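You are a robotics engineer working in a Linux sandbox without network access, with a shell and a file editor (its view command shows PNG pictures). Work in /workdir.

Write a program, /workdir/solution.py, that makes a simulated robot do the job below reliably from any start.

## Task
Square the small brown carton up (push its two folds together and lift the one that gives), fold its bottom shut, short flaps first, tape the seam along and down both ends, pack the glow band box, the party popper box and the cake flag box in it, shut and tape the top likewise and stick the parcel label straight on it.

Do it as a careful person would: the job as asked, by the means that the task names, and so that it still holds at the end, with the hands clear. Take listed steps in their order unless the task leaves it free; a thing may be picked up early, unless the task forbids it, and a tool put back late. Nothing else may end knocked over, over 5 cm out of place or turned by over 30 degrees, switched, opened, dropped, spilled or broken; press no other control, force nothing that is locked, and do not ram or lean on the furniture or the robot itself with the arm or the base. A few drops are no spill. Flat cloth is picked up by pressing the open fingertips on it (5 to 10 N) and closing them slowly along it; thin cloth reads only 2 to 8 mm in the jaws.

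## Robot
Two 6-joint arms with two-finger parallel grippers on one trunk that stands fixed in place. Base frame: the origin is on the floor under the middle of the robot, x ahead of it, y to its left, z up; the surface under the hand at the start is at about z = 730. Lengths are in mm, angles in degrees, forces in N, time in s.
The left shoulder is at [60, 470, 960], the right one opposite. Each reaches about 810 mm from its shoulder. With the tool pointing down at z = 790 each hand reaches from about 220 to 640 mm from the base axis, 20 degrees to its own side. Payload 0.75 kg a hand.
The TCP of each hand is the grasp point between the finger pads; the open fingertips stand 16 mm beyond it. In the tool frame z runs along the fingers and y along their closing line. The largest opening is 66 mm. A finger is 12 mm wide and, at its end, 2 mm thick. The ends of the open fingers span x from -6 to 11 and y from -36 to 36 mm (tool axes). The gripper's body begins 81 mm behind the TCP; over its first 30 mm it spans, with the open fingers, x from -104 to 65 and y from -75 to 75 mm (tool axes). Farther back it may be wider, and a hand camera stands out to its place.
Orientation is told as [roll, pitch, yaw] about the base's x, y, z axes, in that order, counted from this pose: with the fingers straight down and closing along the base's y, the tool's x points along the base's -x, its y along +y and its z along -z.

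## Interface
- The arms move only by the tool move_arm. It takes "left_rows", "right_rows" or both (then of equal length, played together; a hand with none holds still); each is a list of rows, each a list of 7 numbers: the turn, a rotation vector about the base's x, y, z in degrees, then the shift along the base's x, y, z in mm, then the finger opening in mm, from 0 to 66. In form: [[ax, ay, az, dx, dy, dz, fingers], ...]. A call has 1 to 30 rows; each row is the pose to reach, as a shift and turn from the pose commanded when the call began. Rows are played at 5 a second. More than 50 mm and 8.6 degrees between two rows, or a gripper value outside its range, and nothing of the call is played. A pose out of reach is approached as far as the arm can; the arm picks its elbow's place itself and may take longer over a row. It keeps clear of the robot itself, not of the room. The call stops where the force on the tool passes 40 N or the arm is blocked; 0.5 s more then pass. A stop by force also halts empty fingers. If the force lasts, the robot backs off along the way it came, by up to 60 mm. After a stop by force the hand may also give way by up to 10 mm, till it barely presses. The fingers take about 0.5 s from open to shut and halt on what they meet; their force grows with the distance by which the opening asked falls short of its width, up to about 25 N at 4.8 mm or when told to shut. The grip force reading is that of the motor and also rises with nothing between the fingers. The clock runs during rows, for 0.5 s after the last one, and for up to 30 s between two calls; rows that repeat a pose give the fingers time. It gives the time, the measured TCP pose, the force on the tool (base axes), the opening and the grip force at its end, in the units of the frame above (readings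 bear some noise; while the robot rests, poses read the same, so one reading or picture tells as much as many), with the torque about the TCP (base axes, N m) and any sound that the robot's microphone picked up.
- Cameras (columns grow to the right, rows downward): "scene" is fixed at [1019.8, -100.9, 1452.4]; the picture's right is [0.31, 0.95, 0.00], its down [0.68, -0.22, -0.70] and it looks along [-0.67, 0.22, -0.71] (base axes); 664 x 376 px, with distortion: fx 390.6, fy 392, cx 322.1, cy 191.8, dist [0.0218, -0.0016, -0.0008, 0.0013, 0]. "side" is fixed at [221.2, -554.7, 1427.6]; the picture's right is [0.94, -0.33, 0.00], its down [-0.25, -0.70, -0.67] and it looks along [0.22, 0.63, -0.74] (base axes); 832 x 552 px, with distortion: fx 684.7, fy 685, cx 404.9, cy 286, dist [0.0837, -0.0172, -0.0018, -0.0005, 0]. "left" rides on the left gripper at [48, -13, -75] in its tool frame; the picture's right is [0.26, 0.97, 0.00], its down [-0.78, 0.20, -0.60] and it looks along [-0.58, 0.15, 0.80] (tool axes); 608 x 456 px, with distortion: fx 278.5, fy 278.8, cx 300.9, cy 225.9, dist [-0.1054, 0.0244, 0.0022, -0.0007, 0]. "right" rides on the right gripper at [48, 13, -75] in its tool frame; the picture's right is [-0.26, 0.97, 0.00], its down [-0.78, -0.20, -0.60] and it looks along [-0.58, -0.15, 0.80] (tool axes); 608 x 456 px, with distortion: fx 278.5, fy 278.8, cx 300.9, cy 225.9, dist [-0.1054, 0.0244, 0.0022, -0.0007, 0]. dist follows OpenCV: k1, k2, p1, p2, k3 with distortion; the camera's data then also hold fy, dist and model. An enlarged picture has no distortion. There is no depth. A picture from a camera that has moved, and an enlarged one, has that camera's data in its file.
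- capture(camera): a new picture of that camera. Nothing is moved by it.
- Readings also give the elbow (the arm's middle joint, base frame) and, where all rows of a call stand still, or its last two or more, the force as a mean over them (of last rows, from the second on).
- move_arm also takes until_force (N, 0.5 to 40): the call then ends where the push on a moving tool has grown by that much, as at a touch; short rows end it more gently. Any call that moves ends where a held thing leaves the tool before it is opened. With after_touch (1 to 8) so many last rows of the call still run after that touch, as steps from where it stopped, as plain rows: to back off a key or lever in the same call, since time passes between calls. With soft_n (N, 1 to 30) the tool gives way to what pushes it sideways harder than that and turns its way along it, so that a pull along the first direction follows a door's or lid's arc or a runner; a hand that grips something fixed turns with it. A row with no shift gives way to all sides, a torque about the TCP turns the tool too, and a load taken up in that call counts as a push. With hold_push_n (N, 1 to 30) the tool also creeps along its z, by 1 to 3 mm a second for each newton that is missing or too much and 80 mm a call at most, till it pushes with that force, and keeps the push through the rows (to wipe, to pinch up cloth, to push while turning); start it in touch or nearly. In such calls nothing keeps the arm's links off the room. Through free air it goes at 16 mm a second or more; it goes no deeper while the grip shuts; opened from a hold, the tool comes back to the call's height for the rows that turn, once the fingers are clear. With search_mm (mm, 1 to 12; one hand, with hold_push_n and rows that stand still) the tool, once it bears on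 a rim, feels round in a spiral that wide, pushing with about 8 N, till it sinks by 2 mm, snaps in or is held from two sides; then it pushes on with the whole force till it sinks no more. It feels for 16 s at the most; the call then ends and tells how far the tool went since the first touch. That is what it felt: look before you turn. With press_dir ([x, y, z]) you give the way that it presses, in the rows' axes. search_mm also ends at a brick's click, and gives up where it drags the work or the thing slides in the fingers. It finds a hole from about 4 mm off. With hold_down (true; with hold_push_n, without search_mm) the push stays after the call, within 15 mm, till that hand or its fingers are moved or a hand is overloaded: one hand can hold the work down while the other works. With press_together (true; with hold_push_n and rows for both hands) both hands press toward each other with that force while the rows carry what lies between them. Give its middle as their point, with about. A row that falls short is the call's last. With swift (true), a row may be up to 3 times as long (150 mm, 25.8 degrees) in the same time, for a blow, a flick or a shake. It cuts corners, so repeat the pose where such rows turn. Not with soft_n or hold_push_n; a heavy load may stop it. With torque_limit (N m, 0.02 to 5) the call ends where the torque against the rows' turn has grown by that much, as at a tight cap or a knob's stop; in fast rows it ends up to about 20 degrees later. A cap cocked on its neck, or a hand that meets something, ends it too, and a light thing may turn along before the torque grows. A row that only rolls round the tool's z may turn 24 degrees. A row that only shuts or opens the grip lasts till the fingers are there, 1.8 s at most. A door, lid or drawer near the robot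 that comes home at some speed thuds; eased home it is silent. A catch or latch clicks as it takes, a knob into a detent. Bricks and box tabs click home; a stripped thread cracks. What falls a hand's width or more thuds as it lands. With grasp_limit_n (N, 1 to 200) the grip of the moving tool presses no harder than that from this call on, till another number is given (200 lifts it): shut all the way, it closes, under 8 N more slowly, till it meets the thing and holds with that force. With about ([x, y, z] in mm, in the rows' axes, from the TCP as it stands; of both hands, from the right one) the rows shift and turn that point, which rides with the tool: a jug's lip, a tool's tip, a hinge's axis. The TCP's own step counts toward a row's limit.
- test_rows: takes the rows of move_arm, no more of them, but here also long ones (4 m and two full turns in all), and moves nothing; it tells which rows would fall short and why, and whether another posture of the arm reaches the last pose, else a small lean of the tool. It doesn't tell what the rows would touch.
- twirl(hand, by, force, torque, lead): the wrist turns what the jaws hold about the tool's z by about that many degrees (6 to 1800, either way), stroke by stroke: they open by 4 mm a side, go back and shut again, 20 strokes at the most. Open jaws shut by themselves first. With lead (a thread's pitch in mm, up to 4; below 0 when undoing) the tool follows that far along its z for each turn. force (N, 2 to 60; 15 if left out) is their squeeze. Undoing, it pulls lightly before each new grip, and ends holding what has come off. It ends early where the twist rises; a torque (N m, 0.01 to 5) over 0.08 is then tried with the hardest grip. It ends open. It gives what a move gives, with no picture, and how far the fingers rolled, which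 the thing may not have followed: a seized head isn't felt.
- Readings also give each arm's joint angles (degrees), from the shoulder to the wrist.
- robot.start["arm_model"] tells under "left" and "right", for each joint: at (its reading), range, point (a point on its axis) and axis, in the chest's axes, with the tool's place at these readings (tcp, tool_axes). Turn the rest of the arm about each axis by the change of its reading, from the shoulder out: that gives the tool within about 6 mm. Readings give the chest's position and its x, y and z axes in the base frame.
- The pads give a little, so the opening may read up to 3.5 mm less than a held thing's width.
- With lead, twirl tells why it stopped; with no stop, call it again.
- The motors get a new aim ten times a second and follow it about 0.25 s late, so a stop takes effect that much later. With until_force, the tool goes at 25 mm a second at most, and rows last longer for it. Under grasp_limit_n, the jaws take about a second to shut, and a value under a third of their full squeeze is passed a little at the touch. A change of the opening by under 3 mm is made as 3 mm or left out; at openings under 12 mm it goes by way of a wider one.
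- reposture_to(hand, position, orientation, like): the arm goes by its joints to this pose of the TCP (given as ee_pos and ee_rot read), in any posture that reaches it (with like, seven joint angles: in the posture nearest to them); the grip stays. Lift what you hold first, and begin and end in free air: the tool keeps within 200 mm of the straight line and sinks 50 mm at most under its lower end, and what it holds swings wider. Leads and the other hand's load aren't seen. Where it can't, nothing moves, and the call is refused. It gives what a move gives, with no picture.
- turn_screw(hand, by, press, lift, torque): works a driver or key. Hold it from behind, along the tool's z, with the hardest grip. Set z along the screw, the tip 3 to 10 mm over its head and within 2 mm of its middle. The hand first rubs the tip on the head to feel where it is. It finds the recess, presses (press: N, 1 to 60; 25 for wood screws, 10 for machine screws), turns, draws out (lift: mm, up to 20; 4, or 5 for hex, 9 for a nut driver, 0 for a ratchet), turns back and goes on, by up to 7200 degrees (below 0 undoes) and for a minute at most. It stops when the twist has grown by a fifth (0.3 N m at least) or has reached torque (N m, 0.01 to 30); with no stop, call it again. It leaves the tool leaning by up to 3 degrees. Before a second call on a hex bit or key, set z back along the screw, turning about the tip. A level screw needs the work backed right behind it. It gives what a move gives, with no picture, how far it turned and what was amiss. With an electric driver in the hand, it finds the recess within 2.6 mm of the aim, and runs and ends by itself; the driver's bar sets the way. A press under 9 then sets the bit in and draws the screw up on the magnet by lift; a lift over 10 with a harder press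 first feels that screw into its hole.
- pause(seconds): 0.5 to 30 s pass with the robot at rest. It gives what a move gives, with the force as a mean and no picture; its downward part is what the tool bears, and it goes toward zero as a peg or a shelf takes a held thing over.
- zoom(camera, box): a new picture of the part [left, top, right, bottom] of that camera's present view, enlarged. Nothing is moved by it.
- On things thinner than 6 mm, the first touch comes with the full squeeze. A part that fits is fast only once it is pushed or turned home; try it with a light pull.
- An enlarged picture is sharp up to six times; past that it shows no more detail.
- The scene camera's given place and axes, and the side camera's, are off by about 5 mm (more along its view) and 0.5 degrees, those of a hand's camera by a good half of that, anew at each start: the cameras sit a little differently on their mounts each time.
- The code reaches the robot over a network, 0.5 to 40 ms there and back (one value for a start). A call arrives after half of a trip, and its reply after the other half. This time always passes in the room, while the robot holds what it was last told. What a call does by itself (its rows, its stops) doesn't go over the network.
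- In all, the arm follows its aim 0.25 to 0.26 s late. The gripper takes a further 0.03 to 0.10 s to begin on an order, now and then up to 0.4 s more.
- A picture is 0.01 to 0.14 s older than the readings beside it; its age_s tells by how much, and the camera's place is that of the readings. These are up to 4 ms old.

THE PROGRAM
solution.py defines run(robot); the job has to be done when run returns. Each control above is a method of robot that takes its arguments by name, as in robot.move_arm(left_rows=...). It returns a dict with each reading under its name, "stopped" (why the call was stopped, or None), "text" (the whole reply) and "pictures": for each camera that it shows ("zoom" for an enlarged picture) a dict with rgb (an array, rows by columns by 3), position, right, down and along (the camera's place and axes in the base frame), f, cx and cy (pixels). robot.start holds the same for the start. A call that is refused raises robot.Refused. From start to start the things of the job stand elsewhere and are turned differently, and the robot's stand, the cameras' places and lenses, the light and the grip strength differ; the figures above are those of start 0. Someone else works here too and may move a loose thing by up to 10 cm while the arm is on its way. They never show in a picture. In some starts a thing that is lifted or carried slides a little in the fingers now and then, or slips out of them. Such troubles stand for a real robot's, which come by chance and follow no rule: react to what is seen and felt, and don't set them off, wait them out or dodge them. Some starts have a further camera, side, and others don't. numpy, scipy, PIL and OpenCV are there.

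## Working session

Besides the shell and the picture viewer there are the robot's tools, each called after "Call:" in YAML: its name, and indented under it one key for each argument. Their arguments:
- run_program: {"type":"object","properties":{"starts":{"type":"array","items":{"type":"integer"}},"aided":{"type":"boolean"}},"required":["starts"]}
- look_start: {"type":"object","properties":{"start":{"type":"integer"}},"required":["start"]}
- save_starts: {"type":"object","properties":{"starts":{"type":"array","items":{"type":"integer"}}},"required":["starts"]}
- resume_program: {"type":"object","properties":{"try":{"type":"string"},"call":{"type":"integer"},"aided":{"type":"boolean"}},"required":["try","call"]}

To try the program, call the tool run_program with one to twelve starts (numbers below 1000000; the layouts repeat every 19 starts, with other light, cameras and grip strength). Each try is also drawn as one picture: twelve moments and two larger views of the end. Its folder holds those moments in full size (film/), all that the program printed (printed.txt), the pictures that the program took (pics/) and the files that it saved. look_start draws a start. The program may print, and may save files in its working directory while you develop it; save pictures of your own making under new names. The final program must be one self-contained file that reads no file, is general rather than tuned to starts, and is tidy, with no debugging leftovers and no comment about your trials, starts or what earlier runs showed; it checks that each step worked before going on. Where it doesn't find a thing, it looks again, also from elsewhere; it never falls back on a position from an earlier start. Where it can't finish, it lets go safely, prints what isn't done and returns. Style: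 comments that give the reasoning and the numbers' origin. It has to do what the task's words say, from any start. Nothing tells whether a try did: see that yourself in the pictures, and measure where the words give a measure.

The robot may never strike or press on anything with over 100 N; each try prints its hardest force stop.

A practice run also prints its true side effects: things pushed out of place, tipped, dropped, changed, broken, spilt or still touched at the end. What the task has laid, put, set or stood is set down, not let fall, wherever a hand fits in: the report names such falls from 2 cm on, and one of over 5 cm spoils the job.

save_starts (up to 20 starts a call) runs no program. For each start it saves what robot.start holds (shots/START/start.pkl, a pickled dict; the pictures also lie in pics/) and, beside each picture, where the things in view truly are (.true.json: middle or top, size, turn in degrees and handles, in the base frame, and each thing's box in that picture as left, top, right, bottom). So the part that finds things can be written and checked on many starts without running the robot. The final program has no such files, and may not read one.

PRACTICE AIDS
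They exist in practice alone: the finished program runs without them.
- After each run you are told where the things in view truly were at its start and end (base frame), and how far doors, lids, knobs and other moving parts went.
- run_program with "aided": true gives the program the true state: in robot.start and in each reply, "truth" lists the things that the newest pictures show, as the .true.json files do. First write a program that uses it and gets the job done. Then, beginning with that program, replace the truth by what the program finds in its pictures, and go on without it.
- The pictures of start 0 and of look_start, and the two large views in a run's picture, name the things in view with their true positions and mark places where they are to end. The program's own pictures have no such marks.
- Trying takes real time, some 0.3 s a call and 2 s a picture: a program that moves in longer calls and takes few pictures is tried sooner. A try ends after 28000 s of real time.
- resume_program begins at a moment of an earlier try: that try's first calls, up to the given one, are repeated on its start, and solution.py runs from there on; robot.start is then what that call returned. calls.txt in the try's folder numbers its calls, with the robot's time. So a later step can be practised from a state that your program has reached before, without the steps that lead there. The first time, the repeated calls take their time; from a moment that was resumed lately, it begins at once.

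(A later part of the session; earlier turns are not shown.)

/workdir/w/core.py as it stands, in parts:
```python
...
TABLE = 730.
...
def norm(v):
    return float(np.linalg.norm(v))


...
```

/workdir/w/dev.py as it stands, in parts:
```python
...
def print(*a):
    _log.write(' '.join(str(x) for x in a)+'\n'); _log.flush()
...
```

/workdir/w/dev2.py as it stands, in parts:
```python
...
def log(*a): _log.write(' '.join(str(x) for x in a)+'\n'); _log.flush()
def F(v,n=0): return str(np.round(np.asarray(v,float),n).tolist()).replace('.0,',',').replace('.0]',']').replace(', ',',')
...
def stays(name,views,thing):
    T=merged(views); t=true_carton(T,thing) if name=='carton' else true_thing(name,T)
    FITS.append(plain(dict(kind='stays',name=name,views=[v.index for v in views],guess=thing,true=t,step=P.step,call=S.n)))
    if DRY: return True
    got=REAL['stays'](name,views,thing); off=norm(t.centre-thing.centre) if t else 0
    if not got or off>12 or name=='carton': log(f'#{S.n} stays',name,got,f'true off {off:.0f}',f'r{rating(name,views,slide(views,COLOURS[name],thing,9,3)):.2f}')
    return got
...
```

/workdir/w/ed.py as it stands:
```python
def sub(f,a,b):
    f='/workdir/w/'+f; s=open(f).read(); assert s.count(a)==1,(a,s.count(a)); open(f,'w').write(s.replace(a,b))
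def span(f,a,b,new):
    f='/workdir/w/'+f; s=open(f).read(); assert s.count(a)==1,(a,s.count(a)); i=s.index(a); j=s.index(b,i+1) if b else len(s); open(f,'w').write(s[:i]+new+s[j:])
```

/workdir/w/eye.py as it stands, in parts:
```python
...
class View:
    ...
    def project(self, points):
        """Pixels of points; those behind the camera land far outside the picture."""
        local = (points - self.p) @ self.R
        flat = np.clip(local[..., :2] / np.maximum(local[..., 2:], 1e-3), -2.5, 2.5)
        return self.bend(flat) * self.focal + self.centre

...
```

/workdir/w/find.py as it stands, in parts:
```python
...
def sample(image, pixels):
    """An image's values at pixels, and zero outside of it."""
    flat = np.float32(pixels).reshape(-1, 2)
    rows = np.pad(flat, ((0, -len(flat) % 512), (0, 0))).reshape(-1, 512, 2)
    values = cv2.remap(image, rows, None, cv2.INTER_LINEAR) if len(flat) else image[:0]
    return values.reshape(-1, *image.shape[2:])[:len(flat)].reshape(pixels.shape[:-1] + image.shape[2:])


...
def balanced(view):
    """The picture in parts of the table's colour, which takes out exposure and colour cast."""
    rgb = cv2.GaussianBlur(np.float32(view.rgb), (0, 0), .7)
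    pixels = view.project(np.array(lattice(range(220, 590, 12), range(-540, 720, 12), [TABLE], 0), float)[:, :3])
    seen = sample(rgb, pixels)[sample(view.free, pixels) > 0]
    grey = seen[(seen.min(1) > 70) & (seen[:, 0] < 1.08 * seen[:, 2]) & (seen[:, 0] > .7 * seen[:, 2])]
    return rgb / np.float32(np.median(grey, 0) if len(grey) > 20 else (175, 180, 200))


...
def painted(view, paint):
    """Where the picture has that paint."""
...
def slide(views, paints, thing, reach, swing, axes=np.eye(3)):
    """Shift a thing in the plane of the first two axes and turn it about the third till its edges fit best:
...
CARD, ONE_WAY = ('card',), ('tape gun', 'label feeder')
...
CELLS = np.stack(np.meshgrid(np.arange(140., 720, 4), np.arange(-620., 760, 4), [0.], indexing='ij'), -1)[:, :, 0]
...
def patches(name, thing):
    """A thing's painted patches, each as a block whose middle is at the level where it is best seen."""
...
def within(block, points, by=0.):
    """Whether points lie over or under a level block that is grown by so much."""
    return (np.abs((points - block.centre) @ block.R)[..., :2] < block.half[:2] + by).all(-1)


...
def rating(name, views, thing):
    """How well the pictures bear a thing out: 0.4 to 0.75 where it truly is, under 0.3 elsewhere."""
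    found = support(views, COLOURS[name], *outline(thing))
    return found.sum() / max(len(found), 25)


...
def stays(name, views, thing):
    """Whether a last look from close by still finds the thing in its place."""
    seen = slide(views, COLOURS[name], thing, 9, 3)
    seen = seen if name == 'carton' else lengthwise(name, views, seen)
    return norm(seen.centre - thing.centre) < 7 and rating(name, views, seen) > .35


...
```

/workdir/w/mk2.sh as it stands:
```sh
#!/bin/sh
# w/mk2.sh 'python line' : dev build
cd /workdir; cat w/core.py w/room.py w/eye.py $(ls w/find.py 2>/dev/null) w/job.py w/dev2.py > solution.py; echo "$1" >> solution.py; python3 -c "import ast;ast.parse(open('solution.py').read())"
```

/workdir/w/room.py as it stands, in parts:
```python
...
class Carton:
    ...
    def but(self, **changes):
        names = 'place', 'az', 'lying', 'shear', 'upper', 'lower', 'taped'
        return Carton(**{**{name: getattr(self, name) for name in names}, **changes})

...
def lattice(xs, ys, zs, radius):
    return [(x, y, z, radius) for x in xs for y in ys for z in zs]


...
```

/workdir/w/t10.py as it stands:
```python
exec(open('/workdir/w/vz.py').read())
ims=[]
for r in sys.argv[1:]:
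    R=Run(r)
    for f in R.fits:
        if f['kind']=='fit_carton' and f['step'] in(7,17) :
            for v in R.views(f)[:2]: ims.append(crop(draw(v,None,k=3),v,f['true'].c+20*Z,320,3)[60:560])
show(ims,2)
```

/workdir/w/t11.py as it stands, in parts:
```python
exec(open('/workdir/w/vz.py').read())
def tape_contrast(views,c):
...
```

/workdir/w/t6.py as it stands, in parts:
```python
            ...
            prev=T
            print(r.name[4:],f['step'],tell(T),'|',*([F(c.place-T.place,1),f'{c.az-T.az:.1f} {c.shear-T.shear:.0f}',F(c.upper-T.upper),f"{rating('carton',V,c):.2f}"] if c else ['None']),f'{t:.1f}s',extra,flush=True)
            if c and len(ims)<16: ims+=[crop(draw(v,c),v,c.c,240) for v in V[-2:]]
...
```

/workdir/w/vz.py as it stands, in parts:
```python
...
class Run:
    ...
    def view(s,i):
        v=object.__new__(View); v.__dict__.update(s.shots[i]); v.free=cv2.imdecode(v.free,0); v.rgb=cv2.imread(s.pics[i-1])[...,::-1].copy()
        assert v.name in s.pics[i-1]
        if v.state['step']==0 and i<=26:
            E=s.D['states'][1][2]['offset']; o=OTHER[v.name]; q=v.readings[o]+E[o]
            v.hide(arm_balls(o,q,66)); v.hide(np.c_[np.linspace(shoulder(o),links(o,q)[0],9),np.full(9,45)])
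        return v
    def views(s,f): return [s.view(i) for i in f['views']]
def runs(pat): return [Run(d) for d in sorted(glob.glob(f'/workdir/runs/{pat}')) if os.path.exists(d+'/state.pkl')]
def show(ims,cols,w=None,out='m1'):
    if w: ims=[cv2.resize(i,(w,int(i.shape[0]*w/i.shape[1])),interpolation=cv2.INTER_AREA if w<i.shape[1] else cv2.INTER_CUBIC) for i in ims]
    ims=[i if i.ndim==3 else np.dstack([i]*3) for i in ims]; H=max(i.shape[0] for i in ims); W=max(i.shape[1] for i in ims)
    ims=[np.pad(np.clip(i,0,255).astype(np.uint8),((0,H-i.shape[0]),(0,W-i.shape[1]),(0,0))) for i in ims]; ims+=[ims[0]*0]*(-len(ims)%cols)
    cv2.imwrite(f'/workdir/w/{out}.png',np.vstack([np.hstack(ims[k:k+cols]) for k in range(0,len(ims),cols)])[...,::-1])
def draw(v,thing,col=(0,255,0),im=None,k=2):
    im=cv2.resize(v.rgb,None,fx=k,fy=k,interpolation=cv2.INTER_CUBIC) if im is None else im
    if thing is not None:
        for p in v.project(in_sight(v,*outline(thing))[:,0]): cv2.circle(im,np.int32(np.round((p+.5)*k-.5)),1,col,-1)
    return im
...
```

```bash
cd /workdir; cat > w/t12.py <<'E'
exec(open('/workdir/w/vz.py').read())
R=Run('083_start19'); ims=[]
for f in [f for f in R.fits if f['kind']=='stays'][2:4]:
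    V=R.views(f); g=f['guess']; ims+=[draw(v,g,k=1) for v in V]
    def spill(c):
        out=[]
        for v in V:
            sheet=patches('carton',c)[0][1]; pts=CELLS+(TABLE+5)*Z; px=v.project(pts); free=sample(v.free,px)>0; card=sample(painted(v,'card'),px)>127
            ins=within(sheet,pts,-8)&free; rim=within(sheet,pts,30)&~within(sheet,pts,8)&free
            out.append(f'{card[ins].mean():.2f}/{ins.sum()} {card[rim].mean():.2f}/{rim.sum()}')
        return out
    for d in((0,0),(20,0),(0,20),(0,-20),(-20,0),(50,50)): c=g.but(place=g.place+d); print(d,f"{rating('carton',V,c):.2f}",spill(c))
show(ims,2,500)
E
timeout 300 python3 w/t12.py
```

```text
(0, 0) 0.15 ['0.00/4155 0.00/855', '0.94/4155 0.01/744']
(20, 0) 0.05 ['0.00/4283 0.00/818', '0.93/4323 0.10/794']
(0, 20) -0.00 ['0.00/3966 0.00/720', '0.92/4210 0.12/864']
(0, -20) 0.02 ['0.00/4240 0.02/1009', '0.93/4021 0.39/699']
(-20, 0) -0.00 ['0.00/3945 0.00/895', '0.93/3878 0.41/708']
(50, 50) -0.02 ['0.00/3705 0.00/613', '0.76/4375 0.42/1193']
(0, 0) 0.20 ['0.00/4128 0.00/1141', '0.91/4245 0.08/1175']
(20, 0) 0.09 ['0.00/4290 0.00/1163', '0.92/4373 0.05/1244']
(0, 20) 0.05 ['0.00/4040 0.00/1045', '0.90/4181 0.15/1191']
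(0, -20) 0.02 ['0.00/4286 0.00/1186', '0.87/4307 0.34/1056']
(-20, 0) -0.00 ['0.00/3889 0.00/1110', '0.89/4026 0.38/1107']
(50, 50) -0.01 ['0.00/4246 0.00/701', '0.78/4774 0.21/1057']
```

View /workdir/w/m1.png

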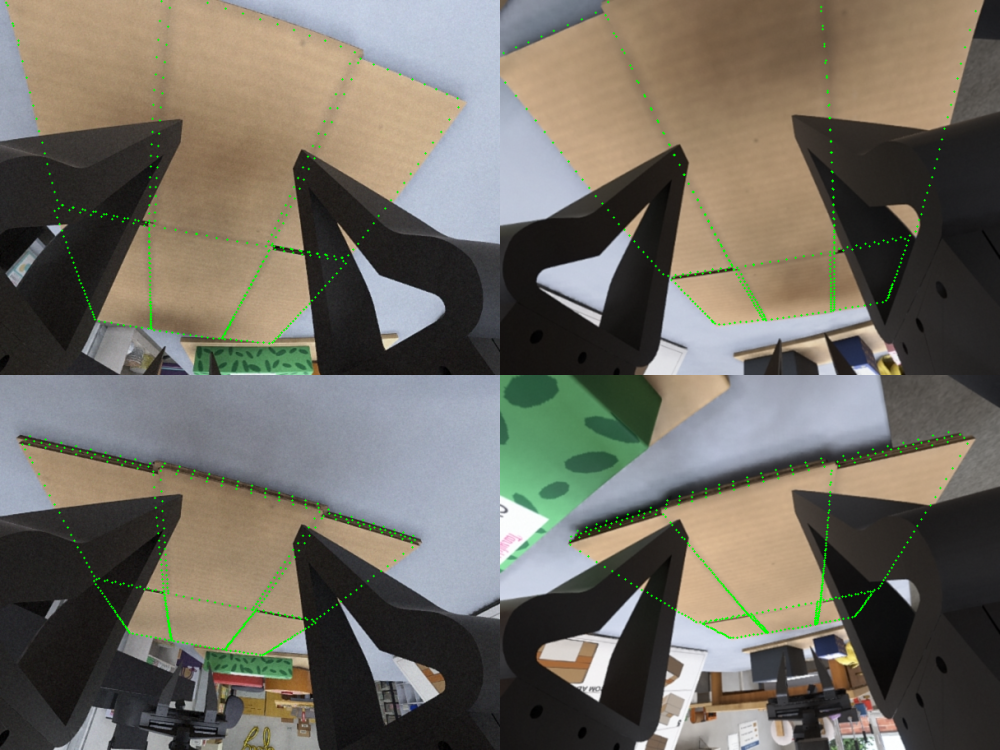

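```bash
cd /workdir; cat > w/t12.py <<'E'
exec(open('/workdir/w/vz.py').read())
R=Run('083_start19')
for f in [f for f in R.fits if f['kind']=='stays'][2:4]+[R.fits[0]]:
    for v in R.views(f):
        b=balanced(v); rgb=cv2.GaussianBlur(np.float32(v.rgb), (0, 0), .7); y,x=np.int32(v.project(f['guess'].c))[::-1]
        print(v.name,rgb[y,x]/b[y,x],rgb[y,x],cv2.cvtColor(b,cv2.COLOR_RGB2HSV)[y,x],v.free[y,x],painted(v,'card').mean())
E
timeout 300 python3 w/t12.py; sed -n 1,60p w/eye.py
```

```text
left [124.43 158.12 136.05] [154.92 134.08 104.57] [9.99 0.38 1.25] 1 0.1830310768698061
right [190.62 196.88 212.65] [159.4  134.69 105.79] [33.06  0.41  0.84] 1 121.1463382963989
left [ 97.19 135.46 109.37] [169.69 147.61 119.  ] [0.15 0.38 1.75] 1 1.501038781163435
right [173.35 178.33 189.21] [192.6  163.71 131.72] [32.08  0.37  1.11] 1 48.79019866689751
left [185.02 194.87 211.36] [203.08 175.5  141.56] [32.37  0.39  1.1 ] 1 47.83457409972299
right [189.51 194.61 210.51] [200.69 169.47 135.12] [32.94  0.39  1.06] 1 43.553118507617725


# ---------------------------------------------------------------- cameras

# Outline of the open fingers in the left hand camera's picture; the right one is its mirror image.
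FINGERS = [[(0, 148), (218, 131), (224, 170), (88, 456), (0, 456)],
           [(376, 200), (395, 178), (608, 278), (608, 456), (410, 456)]]


def rotation(M):
    """The rotation nearest to a matrix of rounded numbers."""
    U, _, V = np.linalg.svd(M)
    return U @ V


class View:
    """A picture with its camera: place p, axes R (right, down, along) and lens."""

    def __init__(self, name, picture, readings):
        self.name, self.rgb, self.readings = name, picture['rgb'], readings
        self.p = np.array(picture['position'], float)
        self.R = rotation(np.column_stack([picture[axis] for axis in ('right', 'down', 'along')]))
        self.focal = vec(picture['f'], picture.get('fy', picture['f']))
        self.centre = vec(picture['cx'], picture['cy'])
        self.dist = np.array(picture.get('dist', np.zeros(5)), float)
        self.free = np.ones(self.rgb.shape[:2], np.uint8)
        if name in HANDS:
            for outline in FINGERS:
                cv2.fillPoly(self.free, [np.int32([(x if name == 'left' else 604 - x, y) for x, y in outline])], 0)
            self.free[148:, -5:] = 0

    def bend(self, flat):
        """Lens distortion, as in OpenCV."""
        k1, k2, p1, p2, k3 = self.dist
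        x, y = flat[..., 0], flat[..., 1]
        r = x * x + y * y
        radial = 1 + r * (k1 + r * (k2 + r * k3))
        return np.stack([x * radial + 2 * p1 * x * y + p2 * (r + 2 * x * x),
                         y * radial + p1 * (r + 2 * y * y) + 2 * p2 * x * y], -1)

    def project(self, points):
        """Pixels of points; those behind the camera land far outside the picture."""
        local = (points - self.p) @ self.R
        flat = np.clip(local[..., :2] / np.maximum(local[..., 2:], 1e-3), -2.5, 2.5)
        return self.bend(flat) * self.focal + self.centre

    def flatten(self, pixels):
        """Pixels as points of the ideal picture plane at distance 1."""
        flat = bent = (np.asarray(pixels, float) - self.centre) / self.focal
        for _ in range(12):
            flat = flat + bent - self.bend(flat)
        return flat

    def rays(self, pixels):
        flat = self.flatten(pixels)
        return np.concatenate([flat, np.ones_like(flat[..., :1])], -1) @ self.R.T

    def hide(self, balls):
        """Leave out what lies behind these balls (x, y, z, radius)."""
        for pixel, local, radius in zip(self.project(balls[:, :3]), (balls[:, :3] - self.p) @ self.R, balls[:, 3] + 6):
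```

```bash
cd /workdir/w; python3 - <<'E'
from ed import sub, span
span('find.py',"    pixels = view.project(np.array(lattice(range(220","    return rgb / np.float32(np.median(grey","""    points = np.array(lattice(range(220, 590, 8), range(-540, 720, 8), [TABLE], 0), float)[:, :3]
    pixels = view.project(points[np.linalg.norm(points - view.p, axis=1) < 3 * (view.p[2] - TABLE)])
    seen = sample(rgb, pixels)[sample(view.free, pixels) > 0]
    grey = seen[(seen.min(1) > 70) & (np.abs(seen[:, :2] / (seen[:, 2:] + 1) - (.89, .93)) < (.19, .12)).all(1)]
""")
E
cat > t12.py <<'E'
exec(open('/workdir/w/vz.py').read())
R=Run('083_start19')
for f in [f for f in R.fits if f['kind']=='stays'][2:4]:
    V=R.views(f); g=f['guess']; o=[]
    for d in((0,0),(20,0),(0,20),(0,-20),(-20,0),(50,50),(0,60),(60,0)): c=slide(V,CARD,g.but(place=g.place+d),9,3); o.append(f"{rating('carton',V,c):.2f}/{norm(c.place-g.place-d):.0f}")
    print(*o)
# colour cast spread per camera
for R in runs('080*'):
    c={'left':[],'right':[]}
    for i in list(R.shots)[::2]:
        v=R.view(i); b=balanced(v); rgb=cv2.GaussianBlur(np.float32(v.rgb), (0, 0), .7); k=np.unravel_index(rgb.min(2).argmax(),rgb.shape[:2]); g=rgb[k]/b[k]; c[v.name].append(g[:2]/g[2])
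    print(R.name,*[f'{F(np.min(x,0),2)}..{F(np.max(x,0),2)}' for x in c.values() if x])
E
timeout 300 python3 t12.py
```

```text
0.29/1 0.19/13 0.25/13 0.17/13 0.15/14 0.03/16 0.05/16 0.09/19
0.40/2 0.31/13 0.28/13 0.24/13 0.28/14 0.05/19 0.10/19 0.18/19
080_start19 [0.86,0.9]..[0.89,0.93]
080_start22 [0.86,0.9]..[0.89,0.92] [0.9,0.92]..[0.92,0.93]
080_start24 [0.88,0.9]..[0.9,0.93]
080_start26 [0.86,0.89]..[0.9,0.92] [0.87,0.9]..[0.89,0.93]
080_start27 [0.88,0.9]..[0.93,0.95]
080_start29 [0.97,0.97]..[1,0.99] [0.9,0.92]..[0.9,0.93]
```

```bash
cd /workdir/w; python3 - <<'E'
from ed import sub, span
sub('find.py',"rating(name, views, seen) > .35","rating(name, views, seen) > (.15 if name == 'carton' else .35)")
E
./mk2.sh "UNTIL=2; RESUME=['080_']"
```

```text
(no output)
```

Call:
resume_program:
  try: "080_start19"
  call: 45
  aided: true

```text
start 19: the program ran to its end; ended at 143 s after 36 calls; force stops 0; side effects: none; picture: runs/084_start19/film.png
truly, at the start (base frame, mm): small brown carton middle [415.0, 80.0, 732.0], turned -111.0 degrees; glow band box middle [407.0, -246.0, 757.0], turned -5.0 degrees; small brown carton inside top [373.0, 96.0, 808.0], turned -111.0 degrees; party popper box middle [438.0, 362.0, 760.0], turned -93.0 degrees; cake flag box middle [353.0, 366.0, 755.0], turned -93.0 degrees; parcel label middle [553.0, 355.0, 814.0], turned -93.0 degrees; small brown carton back bottom flap middle [278.0, -28.0, 741.0], turned to 0.0 degrees (shut 90.0, open 0.0); small brown carton right bottom flap middle [269.0, -62.0, 734.0], turned to -0.0 degrees (shut 90.0, open 0.0); small brown carton back wall middle [361.0, -60.0, 741.0], turned to 178.0 degrees (shut 90.0, open 0.0); small brown carton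 right wall middle [348.0, -93.0, 734.0], turned to 2.0 degrees (shut 90.0, open 0.0); order board middle [478.0, 360.0, 734.0], turned -93.0 degrees; label feeder middle [579.0, 354.0, 776.0], turned -93.0 degrees; small brown carton front bottom flap middle [332.0, 112.0, 732.0], turned to 0.0 degrees (shut 90.0, open 0.0); small brown carton back top flap middle [444.0, -92.0, 741.0], turned to 0.0 degrees (shut 90.0, open 0.0); small brown carton right top flap middle [427.0, -124.0, 734.0], turned to -0.0 degrees (shut 90.0, open 0.0); small brown carton left bottom flap middle [348.0, 143.0, 738.0], turned to 0.0 degrees (shut 90.0, open 0.0)
truly, at the end (base frame, mm): small brown carton middle [359.0, -9.0, 732.0], turned -94.0 degrees; glow band box middle [407.0, -246.0, 757.0], turned -5.0 degrees; small brown carton inside top [314.0, -6.0, 808.0], turned -94.0 degrees; party popper box middle [438.0, 362.0, 760.0], turned -93.0 degrees; cake flag box middle [353.0, 366.0, 755.0], turned -93.0 degrees; parcel label middle [553.0, 355.0, 814.0], turned -93.0 degrees; small brown carton back top flap middle [447.0, -26.0, 885.0], turned to 0.0 degrees (shut 90.0, open 0.0); small brown carton right top flap middle [435.0, -132.0, 808.0], turned to -0.0 degrees (shut 90.0, open 0.0); small brown carton left bottom flap middle [282.0, 103.0, 809.0], turned to 0.0 degrees (shut 90.0, open 0.0); small brown carton back wall middle [358.0, -20.0, 885.0], turned to 94.3 degrees (shut 90.0, open 0.0); small brown carton back bottom flap middle [270.0, -13.0, 885.0], turned to 0.0 degrees (shut 90.0, open 0.0); small brown carton right wall middle [351.0, -126.0, 808.0], turned to 85.7 degrees (shut 90.0, open 0.0); small brown carton left wall middle [366.0, 97.0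, 809.0], turned to 85.7 degrees (shut 90.0, open 0.0); red tape gun middle [454.0, -370.0, 768.0], turned -5.0 degrees; small brown carton left top flap middle [451.0, 91.0, 809.0], turned to 0.0 degrees (shut 90.0, open 0.0); small brown carton right bottom flap middle [266.0, -120.0, 808.0], turned to -0.0 degrees (shut 90.0, open 0.0)
truly, parts that move: small brown carton back bottom flap turns from 90 (shut) to 0 (open) degrees: 0 at the start, 0 to 0 on the way, 0 at the end; small brown carton right bottom flap turns from 90 (shut) to 0 (open) degrees: -0 at the start, -0 to -0 on the way, -0 at the end; small brown carton back wall turns from 90 (shut) to 0 (open) degrees: 178 at the start, 45 to 178 on the way, 94.3 at the end; small brown carton right wall turns from 90 (shut) to 0 (open) degrees: 2 at the start, 2 to 135 on the way, 85.7 at the end; small brown carton front bottom flap turns from 90 (shut) to 0 (open) degrees: 0 at the start, 0 to 0 on the way, 0 at the end; small brown carton back top flap turns from 90 (shut) to 0 (open) degrees: 0 at the start, 0 to 0 on the way, 0 at the end; small brown carton right top flap turns from 90 (shut) to 0 (open) degrees: -0 at the start, -0 to -0 on the way, -0 at the end; small brown carton left bottom flap turns from 90 (shut) to 0 (open) degrees: 0 at the start, 0 to 0 on the way, 0 at the end
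```

```bash
cd /workdir; head -20 runs/084_start19/log.txt; grep push_open runs/084_start19/trace.txt | awk '{$2="";print}' | cut -c1-150 | tail -7
```

```text
resumed /workdir/runs/080_start19/keys.pkl 1 0.0
== 1 squaring the carton at call 45, 0s
#49 carton v2 [390.1,6.3] az 68.5 sh 2 [0,0,0,0] r0.56 | true [388.1,10] az 69.0 sh 2 [0,0,0,0] 
#52 stays carton True true off 4 r0.30
#59 carton v6 [366,39.1] az 86.9 sh 2 [0,0,0,0] r0.56 | true [363.1,41.1] az 87.0 sh 2 [0,0,0,0] 
#62 stays carton True true off 4 r0.41
#81 carton v10 [360.6,-17.4] az 85.7 sh 86 [0,0,0,0] r0.57 | true [358.6,-14.6] az 86.0 sh 86 [0,0,0,0] 
== done at call 81, 76s
#71  l p=[372,138,748] e=[0.6,0.5,-0.4] F=[-6,10,4] w=50.0 r p=[355,-157,889] e=[-0.7,-0.4,2.6] F=[-2,-6,0] w=50.0
#72  l p=[372,129,747] e=[1.4,-1.3,0] F=[2,2,3] w=50.0 r p=[358,-114,900] e=[0.4,1.2,4.3] F=[-5,-8,7] w=49.8
#73  r p=[360,-89,898] e=[0.5,-5.8,6.7] F=[-8,-14,21] w=49.8
#74  l p=[369,102,917] e=[-0.2,0.9,-0.7] F=[-7,7,-1] w=50.0
#75  l p=[372,134,889] e=[0.8,3.3,2.3] F=[6,-4,8] w=50.0 r p=[360,-72,903] e=[0.5,-0.7,-0.7] F=[0,0,-5] w=50.0
#76  l p=[372,172,856] e=[-0.9,1.1,-2.2] F=[6,-4,0] w=50.1 r p=[357,-120,944] e=[-0.4,0.7,1.5] F=[7,8,-1] w=50.0
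#77  l p=[367,61,960] e=[0,1.3,-1.5] F=[0,0,-6] w=50.0
```

```bash
cd /workdir; w/mk2.sh pass; cat > w/rep.sh <<'E'
#!/bin/sh
# w/rep.sh 085 : compact report of a batch
cd /workdir; for d in runs/$1_*; do echo "${d#runs/}: $(grep '^==' $d/log.txt | tail -1 | cut -c4-60) | $(grep -E '^   tape' $d/log.txt | cut -c9- | tr '\n' ' ')"; grep -E 'STOPPED|FAILED| moved |None  |stays.* False|MISSING|NOTE' $d/log.txt | cut -c1-${2:-170} | head -${3:-6} | sed 's/^/    /'; done
E
chmod +x w/rep.sh
```

```text
(no output)
```

Call:
run_program:
  starts: [19,20,21,22,23,24,25,27,28,29,32,35]
  aided: true

```text
start 19: the program ran to its end; ended at 1283 s after 566 calls; force stops 0; side effects: none; picture: runs/085_start19/film.png
truly, at the start (base frame, mm): small brown carton middle [415.0, 80.0, 732.0], turned -111.0 degrees; glow band box middle [407.0, -246.0, 757.0], turned -5.0 degrees; small brown carton inside top [373.0, 96.0, 808.0], turned -111.0 degrees; party popper box middle [438.0, 362.0, 760.0], turned -93.0 degrees; cake flag box middle [353.0, 366.0, 755.0], turned -93.0 degrees; parcel label middle [553.0, 355.0, 814.0], turned -93.0 degrees; small brown carton back bottom flap middle [278.0, -28.0, 741.0], turned to 0.0 degrees (shut 90.0, open 0.0); small brown carton right bottom flap middle [269.0, -62.0, 734.0], turned to -0.0 degrees (shut 90.0, open 0.0); small brown carton back wall middle [361.0, -60.0, 741.0], turned to 178.0 degrees (shut 90.0, open 0.0); small brown carton right wall middle [348.0, -93.0, 734.0], turned to 2.0 degrees (shut 90.0, open 0.0); order board middle [478.0, 360.0, 734.0], turned -93.0 degrees; label feeder middle [579.0, 354.0, 776.0], turned -93.0 degrees; small brown carton front bottom flap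 middle [332.0, 112.0, 732.0], turned to 0.0 degrees (shut 90.0, open 0.0); small brown carton back top flap middle [444.0, -92.0, 741.0], turned to 0.0 degrees (shut 90.0, open 0.0); small brown carton right top flap middle [427.0, -124.0, 734.0], turned to -0.0 degrees (shut 90.0, open 0.0); small brown carton left bottom flap middle [348.0, 143.0, 738.0], turned to 0.0 degrees (shut 90.0, open 0.0)
truly, at the end (base frame, mm): small brown carton middle [428.0, -1.0, 782.0], turned -97.0 degrees; glow band box middle [306.0, 9.0, 755.0], turned -91.0 degrees; small brown carton inside top [352.0, 8.0, 738.0], turned -97.0 degrees; party popper box middle [369.0, -50.0, 758.0], turned 84.0 degrees; cake flag box middle [377.0, 64.0, 753.0], turned 84.0 degrees; parcel label middle [386.0, 1.0, 835.0], turned 174.0 degrees; small brown carton right top flap middle [341.0, -68.0, 829.0], turned to 90.0 degrees (shut 90.0, open 0.0); small brown carton left top flap middle [361.0, 78.0, 829.0], turned to 90.0 degrees (shut 90.0, open 0.0); small brown carton back top flap middle [313.0, 6.0, 833.0], turned to 90.3 degrees (shut 90.0, open 0.0); small brown carton front top flap middle [390.0, 3.0, 833.0], turned to 90.3 degrees (shut 90.0, open 0.0); small brown carton right wall middle [338.0, -106.0, 782.0], turned to 87.7 degrees (shut 90.0, open 0.0); small brown carton left wall middle [364.0, 116.0, 782.0], turned to 87.7 degrees (shut 90.0, open 0.0); small brown carton back wall middle [275.0, 11.0, 782.0], turned to 92.3 degrees (shut 90.0, open 0.0); small brown carton right bottom flap middle [341.0, -68.0, 735.0], turned to 89.7 degrees (shut 90.0, open 0.0); small brown carton left bottom flap middle [361.0, 78.0, 735.0], turned to 89.7 degrees (shut 90.0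, open 0.0); small brown carton back bottom flap middle [313.0, 6.0, 732.0], turned to 90.0 degrees (shut 90.0, open 0.0)
truly, parts that move: small brown carton back bottom flap turns from 90 (shut) to 0 (open) degrees: 0 at the start, 0 to 90.3 on the way, 90 at the end; small brown carton right bottom flap turns from 90 (shut) to 0 (open) degrees: -0 at the start, -0 to 125.1 on the way, 89.7 at the end; small brown carton back wall turns from 90 (shut) to 0 (open) degrees: 178 at the start, 45 to 178 on the way, 92.3 at the end; small brown carton right wall turns from 90 (shut) to 0 (open) degrees: 2 at the start, 2 to 135 on the way, 87.7 at the end; small brown carton front bottom flap turns from 90 (shut) to 0 (open) degrees: 0 at the start, 0 to 90.3 on the way, 90 at the end; small brown carton back top flap turns from 90 (shut) to 0 (open) degrees: 0 at the start, -22.6 to 90.3 on the way, 90.3 at the end; small brown carton right top flap turns from 90 (shut) to 0 (open) degrees: -0 at the start, -0.8 to 119.3 on the way, 90 at the end; small brown carton left bottom flap turns from 90 (shut) to 0 (open) degrees: 0 at the start, 0 to 126.9 on the way, 89.7 at the end

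start 20: the program ran to its end; ended at 750 s after 344 calls; force stops 0; side effects: none; picture: runs/085_start20/film.png
truly, at the start (base frame, mm): small brown carton middle [430.0, 105.0, 732.0], turned -90.0 degrees; glow band box middle [433.0, -273.0, 757.0], turned -9.0 degrees; small brown carton inside top [385.0, 105.0, 808.0], turned -90.0 degrees; party popper box middle [421.0, 354.0, 760.0], turned -88.0 degrees; cake flag box middle [336.0, 351.0, 755.0], turned -88.0 degrees; parcel label middle [536.0, 359.0, 814.0], turned -88.0 degrees; small brown carton back bottom flap middle [341.0, -45.0, 741.0], turned to 0.0 degrees (shut 90.0, open 0.0); small brown carton back wall middle [430.0, -45.0, 741.0], turned to 178.0 degrees (shut 90.0, open 0.0); order board middle [461.0, 356.0, 734.0], turned -88.0 degrees; label feeder middle [562.0, 359.0, 776.0], turned -88.0 degrees; small brown carton front bottom flap middle [341.0, 105.0, 732.0], turned to 0.0 degrees (shut 90.0, open 0.0); small brown carton left bottom flap middle [345.0, 140.0, 738.0], turned to 0.0 degrees (shut 90.0, open 0.0); yellow birthday t-shirt middle [400.0, 619.0, 758.0], its own corners (two of the hem, then the upper outer ends) [[337.0, 637.0, 732.0], [366.0, 550.0, 732.0], [396.0, 523.0, 731.0], [356.0, 701.0, 731.0]], the middle of its top edge [500.0, 598.0, 732.0], 20% lying open; small brown carton left wall middle [430.0, 140.0, 738.0], turned to 2.0 degrees (shut 90.0, open 0.0); small brown carton back top flap middle [519.0, -45.0, 741.0], turned to 0.0 degrees (shut 90.0, open 0.0); small brown carton front top flap middle [519.0, 105.0, 732.0], turned to 0.0 degrees (shut 90.0, open 0.0)
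truly, at the end (base frame, mm): small brown carton middle [293.0, 6.0, 782.0], turned 83.0 degrees; glow band box middle [410.0, -6.0, 755.0], turned 80.0 degrees; small brown carton inside top [369.0, -3.0, 738.0], turned 83.0 degrees; party popper box middle [351.0, 54.0, 758.0], turned -97.0 degrees; cake flag box middle [336.0, 351.0, 755.0], turned -88.0 degrees; parcel label middle [536.0, 359.0, 814.0], turned -88.0 degrees; small brown carton left top flap middle [356.0, -114.0, 867.0], turned to -0.4 degrees (shut 90.0, open 0.0); small brown carton back top flap middle [451.0, -11.0, 871.0], turned to -7.9 degrees (shut 90.0, open 0.0); label feeder middle [562.0, 359.0, 776.0], turned -88.0 degrees; small brown carton front top flap middle [288.0, 7.0, 871.0], turned to -8.0 degrees (shut 90.0, open 0.0); order board middle [461.0, 356.0, 734.0], turned -88.0 degrees; small brown carton left wall middle [356.0, -113.0, 782.0], turned to 89.0 degrees (shut 90.0, open 0.0); yellow birthday t-shirt middle [400.0, 619.0, 758.0], its own corners (two of the hem, then the upper outer ends) [[337.0, 637.0, 732.0], [366.0, 550.0, 732.0], [396.0, 523.0, 731.0], [356.0, 701.0, 731.0]], the middle of its top edge [500.0, 598.0, 732.0], 20% lying open; small brown carton back wall middle [446.0, -10.0, 782.0], turned to 91.0 degrees (shut 90.0, open 0.0); small brown carton right top flap middle [383.0, 109.0, 867.0], turned to 0.3 degrees (shut 90.0, open 0.0); small brown carton left bottom flap middle [360.0, -75.0, 736.0], turned to 89.9 degrees (shut 90.0, open 0.0)
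truly, parts that move: small brown carton back bottom flap turns from 90 (shut) to 0 (open) degrees: 0 at the start, 0 to 90.3 on the way, 90.2 at the end; small brown carton back wall turns from 90 (shut) to 0 (open) degrees: 178 at the start, 45 to 178 on the way, 91 at the end; small brown carton front bottom flap turns from 90 (shut) to 0 (open) degrees: 0 at the start, 0 to 90.3 on the way, 90.2 at the end; small brown carton left bottom flap turns from 90 (shut) to 0 (open) degrees: 0 at the start, 0 to 129.1 on the way, 89.9 at the end; small brown carton left wall turns from 90 (shut) to 0 (open) degrees: 2 at the start, 2 to 135 on the way, 89 at the end; small brown carton back top flap turns from 90 (shut) to 0 (open) degrees: 0 at the start, -22.5 to 11.1 on the way, -7.9 at the end; small brown carton front top flap turns from 90 (shut) to 0 (open) degrees: 0 at the start, -22.6 to 1.1 on the way, -8 at the end; small brown carton left top flap turns from 90 (shut) to 0 (open) degrees: 0 at the start, -0.5 to 0.3 on the way, -0.4 at the end

start 21: the program ran to its end; ended at 1224 s after 560 calls; force stops 0; side effects: none; picture: runs/085_start21/film.png
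truly, at the start (base frame, mm): small brown carton middle [414.0, 101.0, 732.0], turned -99.0 degrees; glow band box middle [548.0, -313.0, 757.0], turned -98.0 degrees; small brown carton inside top [370.0, 107.0, 808.0], turned -99.0 degrees; party popper box middle [390.0, 376.0, 760.0], turned -92.0 degrees; cake flag box middle [305.0, 378.0, 755.0], turned -92.0 degrees; parcel label middle [505.0, 373.0, 814.0], turned -92.0 degrees; small brown carton back bottom flap middle [304.0, -34.0, 741.0], turned to 0.0 degrees (shut 90.0, open 0.0); small brown carton back wall middle [391.0, -48.0, 741.0], turned to 178.0 degrees (shut 90.0, open 0.0); small brown carton front bottom flap middle [326.0, 114.0, 732.0], turned to 0.0 degrees (shut 90.0, open 0.0); small brown carton left bottom flap middle [336.0, 148.0, 738.0], turned to 0.0 degrees (shut 90.0, open 0.0); small brown carton left wall middle [420.0, 135.0, 738.0], turned to 2.0 degrees (shut 90.0, open 0.0); small brown carton back top flap middle [479.0, -61.0, 741.0], turned to 0.0 degrees (shut 90.0, open 0.0); small brown carton front top flap middle [502.0, 87.0, 732.0], turned to 0.0 degrees (shut 90.0, open 0.0); small brown carton left top flap middle [504.0, 122.0, 738.0], turned to 0.0 degrees (shut 90.0, open 0.0); order board middle [430.0, 375.0, 734.0], turned -92.0 degrees; label feeder middle [531.0, 372.0, 776.0], turned -92.0 degrees
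truly, at the end (base frame, mm): small brown carton middle [427.0, 1.0, 782.0], turned -96.0 degrees; glow band box middle [303.0, 9.0, 755.0], turned 78.0 degrees; small brown carton inside top [350.0, 10.0, 738.0], turned -96.0 degrees; party popper box middle [370.0, -48.0, 758.0], turned 85.0 degrees; cake flag box middle [376.0, 65.0, 753.0], turned 84.0 degrees; parcel label middle [387.0, 2.0, 835.0], turned 175.0 degrees; small brown carton left top flap middle [360.0, 80.0, 829.0], turned to 90.0 degrees (shut 90.0, open 0.0); small brown carton right top flap middle [341.0, -66.0, 829.0], turned to 90.0 degrees (shut 90.0, open 0.0); small brown carton back top flap middle [311.0, 8.0, 833.0], turned to 90.3 degrees (shut 90.0, open 0.0); small brown carton front top flap middle [389.0, 5.0, 833.0], turned to 90.3 degrees (shut 90.0, open 0.0); small brown carton left wall middle [362.0, 118.0, 782.0], turned to 87.7 degrees (shut 90.0, open 0.0); small brown carton right wall middle [338.0, -104.0, 782.0], turned to 87.7 degrees (shut 90.0, open 0.0); small brown carton back wall middle [273.0, 12.0, 782.0], turned to 92.3 degrees (shut 90.0, open 0.0); small brown carton left bottom flap middle [360.0, 80.0, 735.0], turned to 89.7 degrees (shut 90.0, open 0.0); small brown carton back bottom flap middle [311.0, 8.0, 732.0], turned to 90.0 degrees (shut 90.0, open 0.0); small brown carton front bottom flap middle [389.0, 5.0, 732.0], turned to 90.0 degrees (shut 90.0, open 0.0)
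truly, parts that move: small brown carton back bottom flap turns from 90 (shut) to 0 (open) degrees: 0 at the start, 0 to 90.3 on the way, 90 at the end; small brown carton back wall turns from 90 (shut) to 0 (open) degrees: 178 at the start, 45 to 178 on the way, 92.3 at the end; small brown carton front bottom flap turns from 90 (shut) to 0 (open) degrees: 0 at the start, 0 to 90.3 on the way, 90 at the end; small brown carton left bottom flap turns from 90 (shut) to 0 (open) degrees: 0 at the start, 0 to 130.2 on the way, 89.7 at the end; small brown carton left wall turns from 90 (shut) to 0 (open) degrees: 2 at the start, 2 to 135 on the way, 87.7 at the end; small brown carton back top flap turns from 90 (shut) to 0 (open) degrees: 0 at the start, -22.2 to 90.3 on the way, 90.3 at the end; small brown carton front top flap turns from 90 (shut) to 0 (open) degrees: 0 at the start, -22.8 to 90.3 on the way, 90.3 at the end; small brown carton left top flap turns from 90 (shut) to 0 (open) degrees: 0 at the start, -0.5 to 116.2 on the way, 90 at the end

start 22: the simulator could not run this start; take another

start 23: the simulator could not run this start; take another

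start 24: the program ran to its end; ended at 1044 s after 447 calls; force stops 0; side effects: none; picture: runs/085_start24/film.png
truly, at the start (base frame, mm): small brown carton middle [317.0, 84.0, 732.0], turned -75.0 degrees; glow band box middle [329.0, -228.0, 757.0], turned 1.0 degrees; small brown carton inside top [274.0, 73.0, 808.0], turned -75.0 degrees; party popper box middle [448.0, 334.0, 760.0], turned 88.0 degrees; cake flag box middle [533.0, 331.0, 755.0], turned 88.0 degrees; parcel label middle [333.0, 337.0, 814.0], turned 88.0 degrees; label feeder middle [307.0, 338.0, 776.0], turned 88.0 degrees; small brown carton back wall middle [355.0, -61.0, 741.0], turned to 178.0 degrees (shut 90.0, open 0.0); order board middle [408.0, 335.0, 734.0], turned 88.0 degrees; small brown carton back top flap middle [441.0, -38.0, 741.0], turned to 0.0 degrees (shut 90.0, open 0.0); small brown carton back bottom flap middle [269.0, -84.0, 741.0], turned to 0.0 degrees (shut 90.0, open 0.0); small brown carton left wall middle [308.0, 118.0, 738.0], turned to 2.0 degrees (shut 90.0, open 0.0); small brown carton front top flap middle [403.0, 107.0, 732.0], turned to 0.0 degrees (shut 90.0, open 0.0); small brown carton front bottom flap middle [231.0, 61.0, 732.0], turned to 0.0 degrees (shut 90.0, open 0.0); small brown carton left top flap middle [390.0, 140.0, 738.0], turned to 0.0 degrees (shut 90.0, open 0.0); small brown carton left bottom flap middle [226.0, 96.0, 738.0], turned to 0.0 degrees (shut 90.0, open 0.0)
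truly, at the end (base frame, mm): small brown carton middle [436.0, -5.0, 856.0], turned 86.0 degrees; glow band box middle [329.0, -228.0, 757.0], turned 1.0 degrees; small brown carton inside top [359.0, 1.0, 901.0], turned 86.0 degrees; party popper box middle [448.0, 334.0, 760.0], turned 88.0 degrees; cake flag box middle [533.0, 331.0, 755.0], turned 88.0 degrees; parcel label middle [333.0, 337.0, 814.0], turned 88.0 degrees; small brown carton left bottom flap middle [355.0, -69.0, 903.0], turned to 90.0 degrees (shut 90.0, open 0.0); small brown carton right bottom flap middle [363.0, 78.0, 903.0], turned to 90.0 degrees (shut 90.0, open 0.0); small brown carton left wall middle [351.0, -107.0, 856.0], turned to 87.5 degrees (shut 90.0, open 0.0); small brown carton right wall middle [368.0, 116.0, 856.0], turned to 87.5 degrees (shut 90.0, open 0.0); small brown carton back bottom flap middle [321.0, 10.0, 907.0], turned to 90.3 degrees (shut 90.0, open 0.0); small brown carton front bottom flap middle [398.0, -2.0, 907.0], turned to 90.3 degrees (shut 90.0, open 0.0); small brown carton back wall middle [283.0, 13.0, 856.0], turned to 92.5 degrees (shut 90.0, open 0.0); label feeder middle [307.0, 338.0, 776.0], turned 88.0 degrees; red tape gun middle [393.0, -348.0, 768.0], turned 1.0 degrees; small brown carton left top flap middle [351.0, -107.0, 771.0], turned to 0.0 degrees (shut 90.0, open 0.0)
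truly, parts that move: small brown carton back wall turns from 90 (shut) to 0 (open) degrees: 178 at the start, 46.2 to 178 on the way, 92.5 at the end; small brown carton back top flap turns from 90 (shut) to 0 (open) degrees: 0 at the start, 0 to 16.2 on the way, 6.5 at the end; small brown carton back bottom flap turns from 90 (shut) to 0 (open) degrees: 0 at the start, 0 to 90.3 on the way, 90.3 at the end; small brown carton left wall turns from 90 (shut) to 0 (open) degrees: 2 at the start, 2 to 133.8 on the way, 87.5 at the end; small brown carton front top flap turns from 90 (shut) to 0 (open) degrees: 0 at the start, -13.3 to 1.6 on the way, -0.9 at the end; small brown carton front bottom flap turns from 90 (shut) to 0 (open) degrees: 0 at the start, 0 to 90.3 on the way, 90.3 at the end; small brown carton left top flap turns from 90 (shut) to 0 (open) degrees: 0 at the start, 0 to 0 on the way, 0 at the end; small brown carton left bottom flap turns from 90 (shut) to 0 (open) degrees: 0 at the start, 0 to 129.3 on the way, 90 at the end

start 25: the program ran to its end; ended at 1216 s after 547 calls; force stops 0; side effects: ship label is still touched; ship label does not stay where it was left; picture: runs/085_start25/film.png
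truly, at the start (base frame, mm): small brown carton middle [344.0, 94.0, 732.0], turned -84.0 degrees; glow band box middle [448.0, -300.0, 757.0], turned -82.0 degrees; small brown carton inside top [300.0, 89.0, 808.0], turned -84.0 degrees; party popper box middle [474.0, 324.0, 760.0], turned 90.0 degrees; cake flag box middle [559.0, 325.0, 755.0], turned 90.0 degrees; parcel label middle [359.0, 324.0, 814.0], turned 90.0 degrees; label feeder middle [333.0, 324.0, 776.0], turned 90.0 degrees; small brown carton back wall middle [361.0, -55.0, 741.0], turned to 178.0 degrees (shut 90.0, open 0.0); small brown carton back bottom flap middle [273.0, -65.0, 741.0], turned to 0.0 degrees (shut 90.0, open 0.0); small brown carton back top flap middle [449.0, -45.0, 741.0], turned to 0.0 degrees (shut 90.0, open 0.0); small brown carton right top flap middle [449.0, -80.0, 734.0], turned to -0.0 degrees (shut 90.0, open 0.0); order board middle [434.0, 324.0, 734.0], turned 90.0 degrees; small brown carton left wall middle [340.0, 129.0, 738.0], turned to 2.0 degrees (shut 90.0, open 0.0); small brown carton left top flap middle [425.0, 139.0, 738.0], turned to 0.0 degrees (shut 90.0, open 0.0); small brown carton front bottom flap middle [256.0, 84.0, 732.0], turned to 0.0 degrees (shut 90.0, open 0.0); small brown carton front top flap middle [432.0, 104.0, 732.0], turned to 0.0 degrees (shut 90.0, open 0.0)
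truly, at the end (base frame, mm): small brown carton middle [462.0, -18.0, 782.0], turned -111.0 degrees; glow band box middle [346.0, 27.0, 755.0], turned 69.0 degrees; small brown carton inside top [390.0, 10.0, 738.0], turned -111.0 degrees; party popper box middle [391.0, -52.0, 758.0], turned -108.0 degrees; cake flag box middle [430.0, 57.0, 753.0], turned -110.0 degrees; parcel label middle [515.0, 325.0, 928.0], turned -145.0 degrees; order board middle [434.0, 324.0, 734.0], turned 90.0 degrees; label feeder middle [333.0, 324.0, 776.0], turned 90.0 degrees; small brown carton right top flap middle [361.0, -62.0, 829.0], turned to 90.0 degrees (shut 90.0, open 0.0); small brown carton right wall middle [349.0, -98.0, 782.0], turned to 87.4 degrees (shut 90.0, open 0.0); small brown carton front top flap middle [426.0, -4.0, 833.0], turned to 90.3 degrees (shut 90.0, open 0.0); small brown carton left wall middle [429.0, 111.0, 782.0], turned to 87.4 degrees (shut 90.0, open 0.0); small brown carton left top flap middle [417.0, 75.0, 829.0], turned to 90.0 degrees (shut 90.0, open 0.0); small brown carton back top flap middle [352.0, 18.0, 833.0], turned to 90.3 degrees (shut 90.0, open 0.0); red tape gun middle [337.0, -375.0, 768.0], turned -81.0 degrees; tape gun board middle [367.0, -371.0, 734.0], turned -172.0 degrees
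truly, parts that move: small brown carton back wall turns from 90 (shut) to 0 (open) degrees: 178 at the start, 45 to 178 on the way, 92.6 at the end; small brown carton back bottom flap turns from 90 (shut) to 0 (open) degrees: 0 at the start, 0 to 90.3 on the way, 90 at the end; small brown carton back top flap turns from 90 (shut) to 0 (open) degrees: 0 at the start, -24.8 to 90.3 on the way, 90.3 at the end; small brown carton right top flap turns from 90 (shut) to 0 (open) degrees: -0 at the start, -1 to 123.5 on the way, 90 at the end; small brown carton left wall turns from 90 (shut) to 0 (open) degrees: 2 at the start, 2 to 135 on the way, 87.4 at the end; small brown carton left top flap turns from 90 (shut) to 0 (open) degrees: 0 at the start, -1.3 to 113.8 on the way, 90 at the end; small brown carton front bottom flap turns from 90 (shut) to 0 (open) degrees: 0 at the start, 0 to 90.3 on the way, 90 at the end; small brown carton front top flap turns from 90 (shut) to 0 (open) degrees: 0 at the start, -24.8 to 90.3 on the way, 90.3 at the end

start 27: the program ran to its end; ended at 132 s after 61 calls; force stops 0; side effects: none; picture: runs/085_start27/film.png
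truly, at the start (base frame, mm): small brown carton middle [380.0, 105.0, 732.0], turned -90.0 degrees; glow band box middle [516.0, -326.0, 757.0], turned -103.0 degrees; small brown carton inside top [335.0, 105.0, 808.0], turned -90.0 degrees; party popper box middle [360.0, 335.0, 760.0], turned -90.0 degrees; cake flag box middle [275.0, 335.0, 755.0], turned -90.0 degrees; parcel label middle [475.0, 335.0, 814.0], turned -90.0 degrees; small brown carton back bottom flap middle [291.0, -45.0, 741.0], turned to 0.0 degrees (shut 90.0, open 0.0); label feeder middle [501.0, 335.0, 776.0], turned -90.0 degrees; small brown carton back wall middle [380.0, -45.0, 741.0], turned to 178.0 degrees (shut 90.0, open 0.0); small brown carton front bottom flap middle [291.0, 105.0, 732.0], turned to 0.0 degrees (shut 90.0, open 0.0); order board middle [400.0, 335.0, 734.0], turned -90.0 degrees; small brown carton left bottom flap middle [295.0, 140.0, 738.0], turned to 0.0 degrees (shut 90.0, open 0.0); small brown carton left wall middle [380.0, 140.0, 738.0], turned to 2.0 degrees (shut 90.0, open 0.0); small brown carton back top flap middle [469.0, -45.0, 741.0], turned to 0.0 degrees (shut 90.0, open 0.0); small brown carton right top flap middle [465.0, -80.0, 734.0], turned to -0.0 degrees (shut 90.0, open 0.0); small brown carton front top flap middle [469.0, 105.0, 732.0], turned to 0.0 degrees (shut 90.0, open 0.0)
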